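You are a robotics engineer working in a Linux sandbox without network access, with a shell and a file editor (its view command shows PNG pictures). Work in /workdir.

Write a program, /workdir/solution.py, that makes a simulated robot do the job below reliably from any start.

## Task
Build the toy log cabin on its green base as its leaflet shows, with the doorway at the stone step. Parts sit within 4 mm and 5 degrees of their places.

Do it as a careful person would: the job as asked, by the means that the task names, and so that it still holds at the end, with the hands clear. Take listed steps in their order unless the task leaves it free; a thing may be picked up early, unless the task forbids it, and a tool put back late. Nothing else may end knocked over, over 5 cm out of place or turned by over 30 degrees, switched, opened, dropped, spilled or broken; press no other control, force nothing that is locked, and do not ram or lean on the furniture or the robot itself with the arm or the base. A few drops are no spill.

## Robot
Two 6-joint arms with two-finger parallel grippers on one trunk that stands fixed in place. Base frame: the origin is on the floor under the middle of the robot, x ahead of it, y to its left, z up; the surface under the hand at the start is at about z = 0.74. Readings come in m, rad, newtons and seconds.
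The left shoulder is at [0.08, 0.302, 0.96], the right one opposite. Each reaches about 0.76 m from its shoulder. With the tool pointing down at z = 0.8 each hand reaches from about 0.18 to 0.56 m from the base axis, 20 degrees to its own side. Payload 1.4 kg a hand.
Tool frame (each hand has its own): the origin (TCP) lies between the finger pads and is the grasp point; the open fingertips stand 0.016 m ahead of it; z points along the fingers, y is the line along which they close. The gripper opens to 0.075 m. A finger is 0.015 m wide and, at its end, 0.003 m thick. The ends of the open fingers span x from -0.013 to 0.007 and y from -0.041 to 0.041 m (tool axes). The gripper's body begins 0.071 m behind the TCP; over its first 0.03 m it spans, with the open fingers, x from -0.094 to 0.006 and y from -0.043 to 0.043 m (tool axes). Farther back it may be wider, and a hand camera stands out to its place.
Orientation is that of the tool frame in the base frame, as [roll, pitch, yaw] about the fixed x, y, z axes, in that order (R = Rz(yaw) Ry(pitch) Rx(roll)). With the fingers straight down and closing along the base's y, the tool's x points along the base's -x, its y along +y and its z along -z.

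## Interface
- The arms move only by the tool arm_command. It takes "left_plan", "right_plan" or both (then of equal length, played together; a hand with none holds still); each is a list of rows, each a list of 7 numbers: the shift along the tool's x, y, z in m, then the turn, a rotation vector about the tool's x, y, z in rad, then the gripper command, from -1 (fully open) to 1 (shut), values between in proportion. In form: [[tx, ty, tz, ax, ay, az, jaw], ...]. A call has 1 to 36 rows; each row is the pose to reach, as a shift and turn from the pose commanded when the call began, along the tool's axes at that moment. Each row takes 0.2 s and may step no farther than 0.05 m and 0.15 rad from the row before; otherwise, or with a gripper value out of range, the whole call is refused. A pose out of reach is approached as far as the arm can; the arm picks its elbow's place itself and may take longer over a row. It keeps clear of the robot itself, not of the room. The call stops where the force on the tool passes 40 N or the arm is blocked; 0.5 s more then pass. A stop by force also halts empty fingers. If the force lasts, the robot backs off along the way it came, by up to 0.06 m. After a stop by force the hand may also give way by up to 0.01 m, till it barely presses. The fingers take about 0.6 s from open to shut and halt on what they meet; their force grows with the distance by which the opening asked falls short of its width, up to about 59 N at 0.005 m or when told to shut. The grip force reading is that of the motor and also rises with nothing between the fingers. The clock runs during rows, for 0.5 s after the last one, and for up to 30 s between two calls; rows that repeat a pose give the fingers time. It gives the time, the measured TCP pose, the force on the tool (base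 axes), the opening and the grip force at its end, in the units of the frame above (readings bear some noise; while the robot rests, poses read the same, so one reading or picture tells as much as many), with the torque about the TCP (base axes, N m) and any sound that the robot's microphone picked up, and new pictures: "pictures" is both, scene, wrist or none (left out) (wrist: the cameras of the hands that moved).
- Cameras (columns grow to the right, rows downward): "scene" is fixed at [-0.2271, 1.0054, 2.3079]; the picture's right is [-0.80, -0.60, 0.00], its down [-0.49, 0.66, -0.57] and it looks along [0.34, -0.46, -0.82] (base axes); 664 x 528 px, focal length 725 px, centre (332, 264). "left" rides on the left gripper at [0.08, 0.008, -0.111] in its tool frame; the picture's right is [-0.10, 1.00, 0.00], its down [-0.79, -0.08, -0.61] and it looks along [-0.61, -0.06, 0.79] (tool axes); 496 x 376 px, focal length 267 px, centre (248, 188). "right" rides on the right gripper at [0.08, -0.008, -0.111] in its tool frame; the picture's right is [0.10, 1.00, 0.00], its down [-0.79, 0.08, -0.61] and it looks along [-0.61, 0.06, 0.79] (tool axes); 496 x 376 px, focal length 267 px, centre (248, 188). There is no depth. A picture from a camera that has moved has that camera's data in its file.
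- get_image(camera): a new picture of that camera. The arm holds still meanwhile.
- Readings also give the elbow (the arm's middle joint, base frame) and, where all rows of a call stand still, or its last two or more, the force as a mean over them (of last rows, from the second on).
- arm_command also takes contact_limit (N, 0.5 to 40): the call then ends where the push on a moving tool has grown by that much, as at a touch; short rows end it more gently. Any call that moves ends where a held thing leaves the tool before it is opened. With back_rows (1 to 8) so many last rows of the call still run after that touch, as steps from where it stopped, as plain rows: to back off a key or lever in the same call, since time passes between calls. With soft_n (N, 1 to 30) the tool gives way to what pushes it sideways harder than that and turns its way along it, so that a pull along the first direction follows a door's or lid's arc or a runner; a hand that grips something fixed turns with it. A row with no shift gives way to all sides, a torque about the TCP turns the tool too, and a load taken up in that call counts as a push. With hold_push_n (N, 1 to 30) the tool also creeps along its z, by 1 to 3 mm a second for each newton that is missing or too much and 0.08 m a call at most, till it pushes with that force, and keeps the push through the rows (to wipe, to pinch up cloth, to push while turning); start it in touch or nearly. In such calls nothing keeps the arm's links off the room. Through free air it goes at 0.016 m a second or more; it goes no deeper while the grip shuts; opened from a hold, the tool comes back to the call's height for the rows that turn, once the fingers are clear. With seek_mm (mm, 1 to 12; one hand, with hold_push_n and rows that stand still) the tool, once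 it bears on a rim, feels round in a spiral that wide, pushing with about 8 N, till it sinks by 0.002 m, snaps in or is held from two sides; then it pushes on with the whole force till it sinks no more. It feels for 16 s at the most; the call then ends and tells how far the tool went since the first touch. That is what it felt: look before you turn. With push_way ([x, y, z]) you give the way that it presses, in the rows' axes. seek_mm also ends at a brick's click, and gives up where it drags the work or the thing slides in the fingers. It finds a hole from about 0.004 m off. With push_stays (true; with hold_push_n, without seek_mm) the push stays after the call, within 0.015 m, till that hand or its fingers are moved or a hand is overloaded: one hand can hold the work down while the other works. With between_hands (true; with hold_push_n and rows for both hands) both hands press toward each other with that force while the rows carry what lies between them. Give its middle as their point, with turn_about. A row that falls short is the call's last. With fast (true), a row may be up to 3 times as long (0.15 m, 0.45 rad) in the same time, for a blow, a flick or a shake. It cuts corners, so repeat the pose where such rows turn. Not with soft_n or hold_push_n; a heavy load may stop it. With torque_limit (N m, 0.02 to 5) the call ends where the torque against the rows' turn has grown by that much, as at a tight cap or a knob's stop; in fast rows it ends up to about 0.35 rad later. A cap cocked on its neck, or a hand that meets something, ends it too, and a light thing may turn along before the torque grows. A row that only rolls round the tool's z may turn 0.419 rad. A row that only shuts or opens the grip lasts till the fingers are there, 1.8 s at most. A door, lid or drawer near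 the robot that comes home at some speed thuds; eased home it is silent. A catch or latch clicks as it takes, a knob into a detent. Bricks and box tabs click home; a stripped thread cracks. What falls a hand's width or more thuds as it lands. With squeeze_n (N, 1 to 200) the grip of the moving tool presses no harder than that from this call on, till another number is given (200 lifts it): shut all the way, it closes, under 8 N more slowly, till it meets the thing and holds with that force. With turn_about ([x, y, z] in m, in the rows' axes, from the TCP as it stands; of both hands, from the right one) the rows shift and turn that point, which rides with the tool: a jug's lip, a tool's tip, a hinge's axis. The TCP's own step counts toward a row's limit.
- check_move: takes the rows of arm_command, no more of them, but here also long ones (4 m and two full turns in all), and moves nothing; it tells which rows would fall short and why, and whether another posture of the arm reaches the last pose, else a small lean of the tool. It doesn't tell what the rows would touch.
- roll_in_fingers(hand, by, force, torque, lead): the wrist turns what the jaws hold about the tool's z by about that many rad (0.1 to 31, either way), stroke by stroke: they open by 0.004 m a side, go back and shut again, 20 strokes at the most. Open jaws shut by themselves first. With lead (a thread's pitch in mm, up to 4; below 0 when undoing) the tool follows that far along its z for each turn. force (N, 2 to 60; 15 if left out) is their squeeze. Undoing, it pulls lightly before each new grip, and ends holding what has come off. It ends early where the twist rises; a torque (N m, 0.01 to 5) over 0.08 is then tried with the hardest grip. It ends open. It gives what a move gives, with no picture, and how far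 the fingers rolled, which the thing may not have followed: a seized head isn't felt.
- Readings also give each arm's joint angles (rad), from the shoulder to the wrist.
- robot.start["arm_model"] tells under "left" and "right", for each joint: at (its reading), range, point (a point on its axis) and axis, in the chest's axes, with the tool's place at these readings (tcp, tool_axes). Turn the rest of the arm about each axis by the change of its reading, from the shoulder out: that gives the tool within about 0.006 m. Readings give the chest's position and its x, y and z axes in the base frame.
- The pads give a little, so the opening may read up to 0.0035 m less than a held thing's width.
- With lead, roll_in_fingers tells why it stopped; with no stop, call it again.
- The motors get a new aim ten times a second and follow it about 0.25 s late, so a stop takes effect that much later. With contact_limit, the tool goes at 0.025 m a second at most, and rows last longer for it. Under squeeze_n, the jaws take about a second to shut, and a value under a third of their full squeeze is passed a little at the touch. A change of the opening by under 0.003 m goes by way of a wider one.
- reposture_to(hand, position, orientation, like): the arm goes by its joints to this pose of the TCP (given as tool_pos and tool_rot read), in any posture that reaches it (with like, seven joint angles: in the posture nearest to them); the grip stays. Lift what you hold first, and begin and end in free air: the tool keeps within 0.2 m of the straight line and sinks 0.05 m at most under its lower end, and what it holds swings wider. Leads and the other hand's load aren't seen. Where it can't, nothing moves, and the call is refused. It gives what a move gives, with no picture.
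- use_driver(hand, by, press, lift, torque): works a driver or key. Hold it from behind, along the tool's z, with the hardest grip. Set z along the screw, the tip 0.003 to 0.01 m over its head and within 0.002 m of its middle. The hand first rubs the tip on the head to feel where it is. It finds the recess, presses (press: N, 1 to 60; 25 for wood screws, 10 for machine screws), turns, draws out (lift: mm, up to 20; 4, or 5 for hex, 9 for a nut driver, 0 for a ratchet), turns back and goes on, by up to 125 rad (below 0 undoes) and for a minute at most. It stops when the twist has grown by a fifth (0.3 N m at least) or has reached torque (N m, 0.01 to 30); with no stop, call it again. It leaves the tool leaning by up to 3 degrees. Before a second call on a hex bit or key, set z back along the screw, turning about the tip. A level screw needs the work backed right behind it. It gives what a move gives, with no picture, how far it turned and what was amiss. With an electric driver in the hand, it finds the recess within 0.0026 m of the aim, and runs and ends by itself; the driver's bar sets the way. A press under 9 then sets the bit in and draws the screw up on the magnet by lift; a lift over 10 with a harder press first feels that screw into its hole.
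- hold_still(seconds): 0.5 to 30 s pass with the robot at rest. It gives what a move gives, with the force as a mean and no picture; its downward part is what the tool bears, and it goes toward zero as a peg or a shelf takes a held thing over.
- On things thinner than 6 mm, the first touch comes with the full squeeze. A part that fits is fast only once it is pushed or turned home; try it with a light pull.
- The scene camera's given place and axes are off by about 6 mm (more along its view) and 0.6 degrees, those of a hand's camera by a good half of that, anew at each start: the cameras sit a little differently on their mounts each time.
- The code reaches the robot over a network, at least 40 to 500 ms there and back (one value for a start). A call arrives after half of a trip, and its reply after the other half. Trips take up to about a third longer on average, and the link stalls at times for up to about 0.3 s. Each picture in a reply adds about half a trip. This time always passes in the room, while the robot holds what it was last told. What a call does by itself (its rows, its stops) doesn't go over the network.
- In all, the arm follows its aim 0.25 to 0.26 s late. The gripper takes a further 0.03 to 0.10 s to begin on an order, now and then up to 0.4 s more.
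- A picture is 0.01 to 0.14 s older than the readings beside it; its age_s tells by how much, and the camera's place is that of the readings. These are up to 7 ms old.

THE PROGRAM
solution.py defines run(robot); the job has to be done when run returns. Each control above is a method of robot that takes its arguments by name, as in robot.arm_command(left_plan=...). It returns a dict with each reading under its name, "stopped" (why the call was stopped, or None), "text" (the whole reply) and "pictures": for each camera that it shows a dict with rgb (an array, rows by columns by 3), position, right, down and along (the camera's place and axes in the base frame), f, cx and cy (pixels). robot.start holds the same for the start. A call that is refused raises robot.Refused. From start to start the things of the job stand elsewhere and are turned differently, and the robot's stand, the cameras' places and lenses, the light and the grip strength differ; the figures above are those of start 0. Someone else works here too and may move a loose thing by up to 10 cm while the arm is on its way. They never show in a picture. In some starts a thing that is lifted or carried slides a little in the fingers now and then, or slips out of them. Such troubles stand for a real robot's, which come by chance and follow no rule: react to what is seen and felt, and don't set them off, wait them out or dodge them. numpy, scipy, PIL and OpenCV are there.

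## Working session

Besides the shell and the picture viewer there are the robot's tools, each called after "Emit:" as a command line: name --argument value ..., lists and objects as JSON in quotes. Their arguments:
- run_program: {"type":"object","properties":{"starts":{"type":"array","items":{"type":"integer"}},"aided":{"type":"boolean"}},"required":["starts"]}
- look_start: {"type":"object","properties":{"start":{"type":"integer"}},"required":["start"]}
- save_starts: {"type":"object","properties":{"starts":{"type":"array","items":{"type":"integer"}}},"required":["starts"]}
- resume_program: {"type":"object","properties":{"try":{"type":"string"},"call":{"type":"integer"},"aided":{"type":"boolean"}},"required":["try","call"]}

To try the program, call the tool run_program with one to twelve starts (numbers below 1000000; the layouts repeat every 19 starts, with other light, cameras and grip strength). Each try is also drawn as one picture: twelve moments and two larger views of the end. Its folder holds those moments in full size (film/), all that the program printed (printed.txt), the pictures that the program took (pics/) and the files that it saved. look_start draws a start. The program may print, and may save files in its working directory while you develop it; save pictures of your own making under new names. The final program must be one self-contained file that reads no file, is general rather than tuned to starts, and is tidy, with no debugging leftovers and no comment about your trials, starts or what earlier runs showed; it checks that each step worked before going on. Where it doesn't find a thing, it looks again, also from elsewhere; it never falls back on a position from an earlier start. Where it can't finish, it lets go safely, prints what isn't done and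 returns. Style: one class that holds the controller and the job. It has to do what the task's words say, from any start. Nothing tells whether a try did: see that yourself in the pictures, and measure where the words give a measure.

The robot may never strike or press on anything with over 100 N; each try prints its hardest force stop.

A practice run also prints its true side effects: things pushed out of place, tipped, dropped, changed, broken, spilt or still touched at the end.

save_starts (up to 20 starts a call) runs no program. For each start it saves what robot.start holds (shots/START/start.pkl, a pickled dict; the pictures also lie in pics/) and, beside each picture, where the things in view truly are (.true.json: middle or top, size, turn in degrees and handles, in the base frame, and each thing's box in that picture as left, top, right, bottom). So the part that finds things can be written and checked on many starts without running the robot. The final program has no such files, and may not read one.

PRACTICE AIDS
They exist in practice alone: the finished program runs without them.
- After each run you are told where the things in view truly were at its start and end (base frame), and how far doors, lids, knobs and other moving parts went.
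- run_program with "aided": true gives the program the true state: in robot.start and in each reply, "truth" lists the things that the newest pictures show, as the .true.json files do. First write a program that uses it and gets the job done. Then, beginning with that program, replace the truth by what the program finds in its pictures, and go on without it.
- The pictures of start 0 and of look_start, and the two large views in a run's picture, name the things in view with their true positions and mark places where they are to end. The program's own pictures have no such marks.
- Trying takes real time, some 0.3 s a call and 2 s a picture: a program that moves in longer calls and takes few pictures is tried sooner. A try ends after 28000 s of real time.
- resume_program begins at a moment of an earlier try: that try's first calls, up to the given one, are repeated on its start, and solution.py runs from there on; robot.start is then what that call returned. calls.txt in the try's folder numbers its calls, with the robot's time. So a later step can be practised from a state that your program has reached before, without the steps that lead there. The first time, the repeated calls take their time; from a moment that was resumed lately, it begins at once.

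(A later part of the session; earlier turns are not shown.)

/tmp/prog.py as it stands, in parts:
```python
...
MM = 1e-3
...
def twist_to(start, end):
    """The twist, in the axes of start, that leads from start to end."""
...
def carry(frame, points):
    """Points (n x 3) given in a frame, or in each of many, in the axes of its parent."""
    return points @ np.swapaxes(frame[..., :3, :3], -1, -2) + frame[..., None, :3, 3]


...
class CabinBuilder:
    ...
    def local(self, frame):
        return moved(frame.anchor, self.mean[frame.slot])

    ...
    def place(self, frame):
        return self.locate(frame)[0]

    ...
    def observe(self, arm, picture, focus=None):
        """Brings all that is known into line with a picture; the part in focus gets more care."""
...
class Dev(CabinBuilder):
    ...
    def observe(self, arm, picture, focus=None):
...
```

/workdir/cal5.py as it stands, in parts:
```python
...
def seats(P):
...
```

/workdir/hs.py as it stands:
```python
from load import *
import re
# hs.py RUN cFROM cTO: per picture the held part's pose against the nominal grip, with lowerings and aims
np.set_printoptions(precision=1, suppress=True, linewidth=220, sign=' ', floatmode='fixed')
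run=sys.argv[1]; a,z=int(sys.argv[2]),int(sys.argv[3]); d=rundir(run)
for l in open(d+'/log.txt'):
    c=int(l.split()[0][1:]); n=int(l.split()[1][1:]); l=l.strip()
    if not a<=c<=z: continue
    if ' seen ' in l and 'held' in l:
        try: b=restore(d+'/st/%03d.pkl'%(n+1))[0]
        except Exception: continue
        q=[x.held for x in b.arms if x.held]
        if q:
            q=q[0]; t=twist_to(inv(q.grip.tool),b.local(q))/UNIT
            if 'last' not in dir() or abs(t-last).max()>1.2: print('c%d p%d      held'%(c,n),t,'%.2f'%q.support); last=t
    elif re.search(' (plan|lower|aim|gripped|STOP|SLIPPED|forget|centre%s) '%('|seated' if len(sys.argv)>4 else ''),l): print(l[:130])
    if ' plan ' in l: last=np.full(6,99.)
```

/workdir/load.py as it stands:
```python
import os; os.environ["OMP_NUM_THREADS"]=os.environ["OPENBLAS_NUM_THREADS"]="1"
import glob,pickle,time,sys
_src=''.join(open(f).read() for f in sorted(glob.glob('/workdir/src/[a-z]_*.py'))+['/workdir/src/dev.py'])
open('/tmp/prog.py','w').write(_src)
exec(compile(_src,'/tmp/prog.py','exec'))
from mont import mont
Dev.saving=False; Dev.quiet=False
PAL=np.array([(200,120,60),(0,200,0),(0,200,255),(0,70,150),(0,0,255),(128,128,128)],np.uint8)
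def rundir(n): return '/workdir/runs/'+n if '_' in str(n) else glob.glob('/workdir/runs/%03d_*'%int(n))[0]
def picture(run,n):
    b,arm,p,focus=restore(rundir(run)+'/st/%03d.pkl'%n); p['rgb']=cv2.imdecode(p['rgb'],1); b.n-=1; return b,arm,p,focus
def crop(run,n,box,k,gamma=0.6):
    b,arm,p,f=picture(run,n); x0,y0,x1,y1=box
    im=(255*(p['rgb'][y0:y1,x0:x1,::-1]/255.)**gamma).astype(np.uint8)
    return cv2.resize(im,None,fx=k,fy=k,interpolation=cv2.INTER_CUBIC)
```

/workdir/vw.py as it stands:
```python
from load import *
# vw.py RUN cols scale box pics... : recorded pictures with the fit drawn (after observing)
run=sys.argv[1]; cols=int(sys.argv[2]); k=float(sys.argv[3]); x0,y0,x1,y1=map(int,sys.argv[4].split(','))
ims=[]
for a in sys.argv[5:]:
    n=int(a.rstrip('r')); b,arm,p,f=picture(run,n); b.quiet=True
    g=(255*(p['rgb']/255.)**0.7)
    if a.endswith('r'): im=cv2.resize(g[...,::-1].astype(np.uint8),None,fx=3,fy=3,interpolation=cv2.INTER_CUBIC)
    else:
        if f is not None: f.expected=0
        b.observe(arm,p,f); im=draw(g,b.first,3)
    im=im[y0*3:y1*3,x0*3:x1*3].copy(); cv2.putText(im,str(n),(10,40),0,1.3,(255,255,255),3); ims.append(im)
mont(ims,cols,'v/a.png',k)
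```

```bash
cd /workdir && python3 hs.py 018_start48 282 393 | cut -c1-90; python3 hs.py 018_start49 632 848 | cut -c1-90; python3 hs.py 018_start52 278 447 s | cut -c1-100;  python3 hs.py 018_start54 293 391 | cut -c1-90
```

```text
c282 p132 plan ridge beam left 0.0 [0.522, 0.283] (-14, 0, 0, 0, 0, 0) seat 14
c286 p133 gripped 11.8 of 12.0
c287 p134      held [ 0.3 -0.2 -1.6 -0.2  0.3  0.4] 0.88
c300 p137 lower [0.856, 0.3] [-0.6  1.6 14.6 -1.4  0.8 -0. ] 0.9
c300 p137 aim 0 [0.856, 0.3] [0.0, -0.25]
c322 p142 lower [0.004, 0.064] [-1.2 -0.8  4.4 -4.2  0.9  0.1] 0.89
c329 p144 lower [-0.908, 0.293] [ 0.2  1.8  7.1 -0.9 -0.9  0.6] 0.92
c329 p144 aim 1 [-0.908, 0.043] [0.75, -0.25]
c342 p148 lower [0.293, -0.089] [-1.7  1.9 14.2 -0.8  1.2  0.1] 0.91
c342 p148 aim 0 [1.043, -0.339] [0.75, 0.0]
c354 p151 lower [0.121, 0.225] [-1.3  1.7 14.4 -2.7  1.1  0. ] 0.91
c354 p151 aim 0 [0.871, 0.225] [0.75, -0.5]
c375 p156 lower [0.17, 0.264] [-0.5 -0.7  6.6 -5.1  0.9 -0.1] 0.92
c382 p158 lower [-0.528, -0.012] [-1.9  1.2  3.7 -0.4  0.8  0.1] 0.91
c382 p158 aim 1 [0.222, -0.512] [-2.25, 0.25]
c389 p161 lower [0.746, -0.094] [ 1.1 -0.2  1.3 -1.6 -0.6 -0.1] 0.89
c389 p161 centre [ 1.6  1.5 -0.   0.   0.   0.3]
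c391 p162 centre [ 1.   0.9 -0.   0.   0.  -0. ]
c632 p214 plan ridge beam left 1.5 [0.661, 0.41] (-14, 0, 0, 30, 0, 0) seat 14
c636 p215 gripped 11.5 of 12.0
c637 p216      held [ 1.7  0.2 -2.2  0.6  1.8 -0.0] 0.84
c645 p219 lower [0.137, -0.05] [ 1.4  0.3  7.5  1.4 -0.7  0. ] 0.6
c653 p221 lower [0.856, 0.137] [ 0.5 -0.1  3.5  1.6 -0.8 -0.1] 0.63
c653 p221 aim 1 [0.856, 0.137] [-1.0, 0.0]
c663 p224 lower [-0.706, -0.5] [-2.8 -1.6  8.3  1.8 -0.4 -0.6] 0.6
c663 p224 aim 1 [-1.706, -0.5] [-0.25, 0.0]
c677 p228 lower [-0.148, -0.343] [-1.8 -1.2 13.7  2.6 -0.2 -0.3] 0.62
c677 p228 aim 0 [-0.398, -0.343] [-0.25, 0.25]
c695 p233 lower [-0.246, -0.25] [ 1.3  0.8  4.1  4.  -2.1  0. ] 0.63
c706 p235 lower [0.235, -0.047] [-0.4 -0.4  5.   2.2  0.1  0. ] 0.65
c706 p235 aim 1 [-0.015, 0.203] [2.25, 0.0]
c715 p238 lower [0.013, -0.084] [-2.2 -0.3  4.7  2.5  0.3  0.1] 0.71
c715 p238 aim 1 [2.263, -0.084] [-1.25, 0.25]
c728 p242 lower [0.923, -0.306] [ 0.6 -0.4  4.8  2.1  0.4  0.1] 0.7
c728 p242 aim 1 [-0.327, -0.056] [-2.25, 0.25]
c751 p247 lower [-0.65, -0.133] [ 0.1  0.6  7.5  3.7 -0.3  0.2] 0.52
c765 p251 lower [0.072, -0.072] [-0.6 -0.4  5.2  3.5 -0.1  0. ] 0.5
c765 p251 aim 1 [-2.178, 0.178] [2.0, 0.0]
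c786 p256 lower [-0.165, 0.093] [ 0.   0.6  8.4  3.9 -1.5  0.1] 0.53
c794 p258 lower [0.675, -0.125] [ 1.1 -0.4  5.   1.7  0.6 -0. ] 0.65
c794 p258 aim 1 [2.675, -0.125] [0.5, 0.25]
c805 p262 lower [0.327, 0.216] [-0.2 -0.1  5.2  2.1  0.3 -0.2] 0.53
c805 p262 aim 1 [0.827, 0.466] [-2.0, 0.25]
c813 p266 lower [2.884, 1.779] [ 2.5  1.8  1.7  0.  -0.1 -0.3] 0.59
c816 p268 plan ridge beam left 2.2 [0.349, 0.04] (-14, 0, 0, 10, 0, 0) seat 14
c820 p269 gripped 11.6 of 12.0
c821 p270      held [-2.2  0.0  0.3 -0.0 -0.2  0.2] 0.69
c829 p274 lower [0.649, 0.361] [ 0.9  0.8  8.3  1.2 -0.3 -0.1] 0.79
c836 p276 lower [0.082, -0.235] [ 0.  -0.2  3.   1.3 -0.4 -0.1] 0.81
c836 p276 aim 1 [0.082, -0.235] [-1.0, 0.0]
c844 p279 lower [0.473, -0.033] [-0.4 -0.7  3.   1.4 -0.1  0. ] 0.78
c844 p279 centre [ 1.1  2.3 -0.  -0.   0.   1.2]
c846 p280 centre [ 0.5  0.8 -0.  -0.   0.   0.3]
c278 p133 seated gable [-0.5  0.  -0.2 -0.3 -0.3  0.3] [-0.336, 0.037] 0.81
c278 p133 seated gable [ 0.6  0.9 -0.5 -0.3 -0.1 -0.5] [-0.607, -0.439] 0.7
c278 p133 plan ridge beam left 0.7 [0.622, 0.411] (-14, 0, 0, 20, 0, 0) seat 14
c283 p134 gripped 11.3 of 12.0
c284 p135      held [-2.1 -0.1  1.0 -0.3 -0.9 -0.2] 0.90
c297 p140 lower [-0.452, 0.242] [-1.8  1.1  6.5  3.6  0.4  0.1] 0.74
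c306 p143      held [-3.6  0.3  1.5  0.2  1.7 -0.1] 0.82
c306 p143 lower [-1.004, 0.303] [-1.1  0.1  3.3  0.4  2.5 -0. ] 0.82
c306 p143 aim 1 [-1.004, 0.303] [0.75, 0.0]
c314 p146      held [-3.6  0.3  0.9  0.1  2.9 -0.0] 0.67
c314 p146 lower [0.235, 0.202] [-0.5 -0.1  3.  -0.8  2.2  0.1] 0.67
c314 p146 aim 1 [0.985, 0.202] [0.0, 0.0]
c323 p150      held [-4.1  0.3  1.1 -0.1  4.3 -0.0] 0.77
c323 p150 lower [0.063, 0.411] [-1.   0.3  3.3  0.9  2.4  0. ] 0.77
c323 p150 aim 1 [0.063, 0.411] [-2.0, 0.0]
c331 p153 lower [-0.059, 0.361] [ 9.7 -0.5 11.5 -1.6 -2.3 -0.1] 0.71
c331 p153 aim 0 [-2.059, 0.361] [2.0, 0.0]
c340 p156 lower [0.425, 0.214] [ 1.1 -1.3 15.7 -2.2  0.2 -0.1] 0.67
c340 p156 aim 0 [2.425, 0.214] [2.0, -0.25]
c347 p159 lower [0.598, 0.187] [ 1.8 -1.3 15.2 -1.6  0.2 -0.1] 0.65
c347 p159 aim 0 [2.598, -0.063] [-2.0, 0.0]
c358 p163 lower [-0.818, -0.449] [ 3.4 -1.9 12.9  0.9 -1.7 -0. ] 0.71
c358 p163 aim 0 [-2.818, -0.449] [-2.0, 0.25]
c367 p166 lower [0.332, -0.33] [ 2.2 -1.2 14.4  1.4 -1.1  0.1] 0.65
c367 p166 aim 0 [-1.668, -0.08] [2.25, -0.5]
c378 p171 lower [0.007, 0.752] [ 1.5 -0.6 15.3  0.7 -0.1  0.2] 0.65
c378 p171 aim 0 [2.257, 0.252] [2.25, -0.75]
c388 p176 lower [0.547, -0.212] [ 2.  -0.9  2.1  0.4  0.4  0.2] 0.52
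c391 p178 seated gable [-1.4 -1.8 -0.8  0.2 -0.3  0. ] [-0.835, -0.463] 0.72
c391 p178 seated gable [ 2.3  0.6 -0.4  0.2  0.1 -0.7] [-0.263, -0.356] 0.7
c391 p178 plan ridge beam left 2.0 [0.394, 0.281] (-14, 0, 0, 0, 0, 0) seat 14
c394 p179 gripped 11.5 of 12.0
c395 p180      held [-0.4 -0.1  0.6 -0.3  0.6  0.1] 0.82
c402 p183 lower [0.212, 0.306] [-0.5  0.9  7.2  2.3  0.3  0.2] 0.76
c409 p185 lower [0.151, 0.224] [-0.   0.2  3.1  2.5  0.5 -0.1] 0.74
c409 p185 aim 1 [0.151, 0.224] [-0.75, 0.0]
c416 p188 lower [0.397, 0.673] [0.2 0.6 2.8 2.7 0.8 0. ] 0.75
c416 p188 centre [-0.3  1.2 -0.  -0.  -0.   0.2]
c418 p189 centre [-0.3  1.2 -0.  -0.  -0.   0.1]
c420 p190 seated ridge beam [ 1.  -1.5  1.2  0.2  2.2 -0.3] [3.266, -0.914] 0.88
c421 p191 seated ridge beam [ 0.4 -2.2  1.7 -0.   2.5 -0.4] [4.11, -0.666] 0.69
c422 p192 seated ridge beam [ 0.5 -1.9  1.9 -0.3  2.2 -0.2] [3.948, -0.188] 0.89
c422 p192 plan ridge beam right 1.0 [0.412, 0.122] (-14, 0, 0, 30, 0, 0) seat 14
c431 p194 gripped 11.2 of 12.0
c432 p195      held [ 0.3 -0.2 -0.2  0.2 -2.8 -0.0] 0.48
c439 p198 lower [0.801, -0.123] [-0.4 -1.   5.4 -2.   0.2 -0.1] 0.88
c443 p200 lower [-0.263, -0.1] [-0.6 -0.6  0.3 -1.9  0.5 -0.2] 0.69
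c443 p200 centre [-0.3  1.9 -0.   0.  -0.   0.1]
c445 p201 centre [-0.4  0.8 -0.   0.  -0.   0. ]
c447 p202 seated ridge beam [ 0.3 -0.4  1.  -0.6  0.2  0.3] [1.172, 0.807] 0.81
c293 p143 plan ridge beam left 1.0 [0.612, 0.265] (-14, 0, 0, 30, 0, 0) seat 14
c298 p144 gripped 11.6 of 12.0
c299 p145      held [-0.7 -0.0  0.9  0.5 -0.2 -0.3] 0.99
c308 p148 forget chimney
c308 p148 lower [-0.375, 0.31] [-1.1  0.4  6.1  1.7  0.8 -0.1] 0.9
c314 p150 lower [0.173, 0.353] [0.  0.  4.6 1.7 0.5 0.2] 0.91
c314 p150 aim 1 [0.173, 0.353] [-1.25, 0.0]
c319 p152 lower [-0.04, 0.785] [ 2.2 -0.1  5.1  1.8  0.2  0.1] 0.82
c319 p152 aim 1 [-1.29, 0.785] [1.5, 0.0]
c329 p156 lower [0.089, -0.059] [ 0.7 -0.2  5.3  1.8 -0.1 -0. ] 0.87
c329 p156 aim 1 [1.589, -0.059] [-1.5, 0.0]
c343 p161 lower [-0.147, 0.102] [-0.3  0.5  6.8  2.3  1.2 -0. ] 0.71
c356 p164 lower [0.624, -0.07] [ 0.7 -0.2  4.5  2.1  1.   0. ] 0.89
c356 p164 aim 1 [-0.876, -0.07] [1.75, 0.0]
c366 p167 lower [0.403, 0.184] [1.  0.1 5.7 2.3 0.1 0.3] 0.95
c366 p167 aim 1 [2.153, 0.184] [-2.25, 0.0]
c385 p172 lower [0.71, 0.112] [1.  0.2 1.7 3.  0.9 0.1] 0.94
c385 p172 centre [ 1.1  0.5 -0.  -0.  -0.  -2. ]
c387 p173 centre [ 0.4  0.6 -0.  -0.  -0.  -0.1]
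```

```bash
cd /workdir && python3 vw.py 018_start54 4 0.8 160,0,360,280 150r 152r 164r 172r 150 152 164 172; python3 - <<'EOF'
from load import *
np.set_printoptions(precision=1, suppress=True, linewidth=220, sign=' ', floatmode='fixed')
def show(r,ns):
  for k in ns:
    b,arm,p,f=picture(r,k); b.quiet=True; b.observe(arm,p,f); S=b.seats[14]
    P=inv(b.place(b.base))@b.place(arm.held); P=P@min(arm.held.solid.symmetries,key=lambda t:norm(twist_to(S.place,P@t)[3:]))
    low=np.array([(-55,0,3.8),(55,0,3.8)])*MM
    e=(carry(P,low)-carry(S.place,low))/MM
    G=sorted([q for q in b.parts if q.kind=='gable'],key=lambda q:q.seat.place[0,3]); pt=np.array([(0,0,39.)])*MM
    g=np.array([(carry(b.local(q),pt)-carry(q.due,pt))[0]/MM for q in G])
    print(r,k,'ridge x',e[:,0],'y',e[:,1],'z',e[:,2],'| gable x',g[:,0],'y',g[:,1],'z',g[:,2],'sup',[round(q.support,2) for q in G],'cam',((inv(b.place(b.base))@b.place(arm.camera))[:3,3]*1000).round())
show('018_start54',(147,148,149,150,151,152,155,156,163,164,166,167,171,172,173))
EOF
```

```text
018_start54 147 ridge x [-0.1 -0.1] y [-1.6  1.0] z [ 15.9  15.8] | gable x [-1.1  0.2] y [-1.3  1.4] z [-0.0 -0.1] sup [np.float64(0.77), np.float64(0.63)] cam [-139.0    1.0  196.0]
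018_start54 148 ridge x [-1.1 -1.2] y [-0.8  1.8] z [ 6.9  5.3] | gable x [-0.9  0.8] y [-1.1  1.6] z [-0.0 -0.1] sup [np.float64(0.7), np.float64(0.6)] cam [-139.0    1.0  188.0]
018_start54 149 ridge x [ 0.7  0.7] y [-1.6  1.8] z [ 7.1  6.5] | gable x [-0.9  0.9] y [-1.2  1.6] z [-0.0 -0.1] sup [np.float64(0.76), np.float64(0.6)] cam [-138.0   -0.0  188.0]
018_start54 150 ridge x [ 0.1  0.1] y [-1.5  1.7] z [ 5.1  4.1] | gable x [-1.1  1.3] y [-1.2  1.6] z [-0.0 -0.0] sup [np.float64(0.74), np.float64(0.6)] cam [-138.0   -1.0  186.0]
018_start54 151 ridge x [-0.6 -0.6] y [-1.2  2.1] z [ 7.8  6.8] | gable x [-1.1  1.3] y [-1.2  1.6] z [-0.0 -0.0] sup [np.float64(0.72), np.float64(0.6)] cam [-139.0   -0.0  189.0]
018_start54 152 ridge x [ 1.5  1.4] y [-1.6  1.8] z [ 5.3  5.0] | gable x [-1.0  2.0] y [-1.4  1.9] z [-0.0  0.0] sup [np.float64(0.73), np.float64(0.53)] cam [-137.0   -1.0  186.0]
018_start54 155 ridge x [ 2.3  2.3] y [-1.8  1.2] z [ 5.5  5.7] | gable x [-1.0  1.7] y [-1.5  1.6] z [-0.0  0.0] sup [np.float64(0.77), np.float64(0.65)] cam [-136.0   -1.0  185.0]
018_start54 156 ridge x [ 2.6  2.6] y [-2.0  1.0] z [ 5.2  5.4] | gable x [-0.8  1.6] y [-1.7  1.4] z [-0.0 -0.0] sup [np.float64(0.66), np.float64(0.65)] cam [-136.0   -1.0  185.0]
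018_start54 163 ridge x [ 0.1 -0.0] y [-2.6  1.0] z [ 7.7  6.3] | gable x [-0.9  1.5] y [-1.9  1.4] z [-0.1 -0.0] sup [np.float64(0.83), np.float64(0.58)] cam [-137.0   -2.0  189.0]
018_start54 164 ridge x [-0.4 -0.5] y [-2.5  1.0] z [ 5.5  3.5] | gable x [-1.0  1.5] y [-2.1  1.4] z [-0.1 -0.0] sup [np.float64(0.81), np.float64(0.6)] cam [-137.0   -3.0  187.0]
018_start54 166 ridge x [ 3.1  3.0] y [-2.7  1.1] z [ 8.3  8.0] | gable x [-1.0  1.5] y [-2.2  1.3] z [-0.1 -0.1] sup [np.float64(0.86), np.float64(0.6)] cam [-135.0   -3.0  188.0]
018_start54 167 ridge x [ 3.1  3.0] y [-2.5  1.3] z [ 5.8  5.6] | gable x [-0.7  1.4] y [-2.3  1.0] z [-0.1 -0.1] sup [np.float64(0.79), np.float64(0.6)] cam [-135.0   -3.0  186.0]
018_start54 171 ridge x [-0.7 -0.7] y [-2.9  0.9] z [ 7.2  6.0] | gable x [-0.7  1.3] y [-2.4  1.1] z [-0.1 -0.1] sup [np.float64(0.66), np.float64(0.62)] cam [-138.0   -4.0  189.0]
018_start54 172 ridge x [-1.0 -1.0] y [-2.7  1.2] z [ 2.6  0.8] | gable x [-0.7  1.1] y [-2.5  1.1] z [-0.1 -0.1] sup [np.float64(0.65), np.float64(0.53)] cam [-137.0   -4.0  184.0]
018_start54 173 ridge x [-0.3 -0.3] y [-0.9 -0.7] z [ 2.9  1.2] | gable x [-0.3  1.0] y [-1.7 -0.3] z [-0.1 -0.1] sup [np.float64(0.67), np.float64(0.55)] cam [-137.0   -0.0  185.0]
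```

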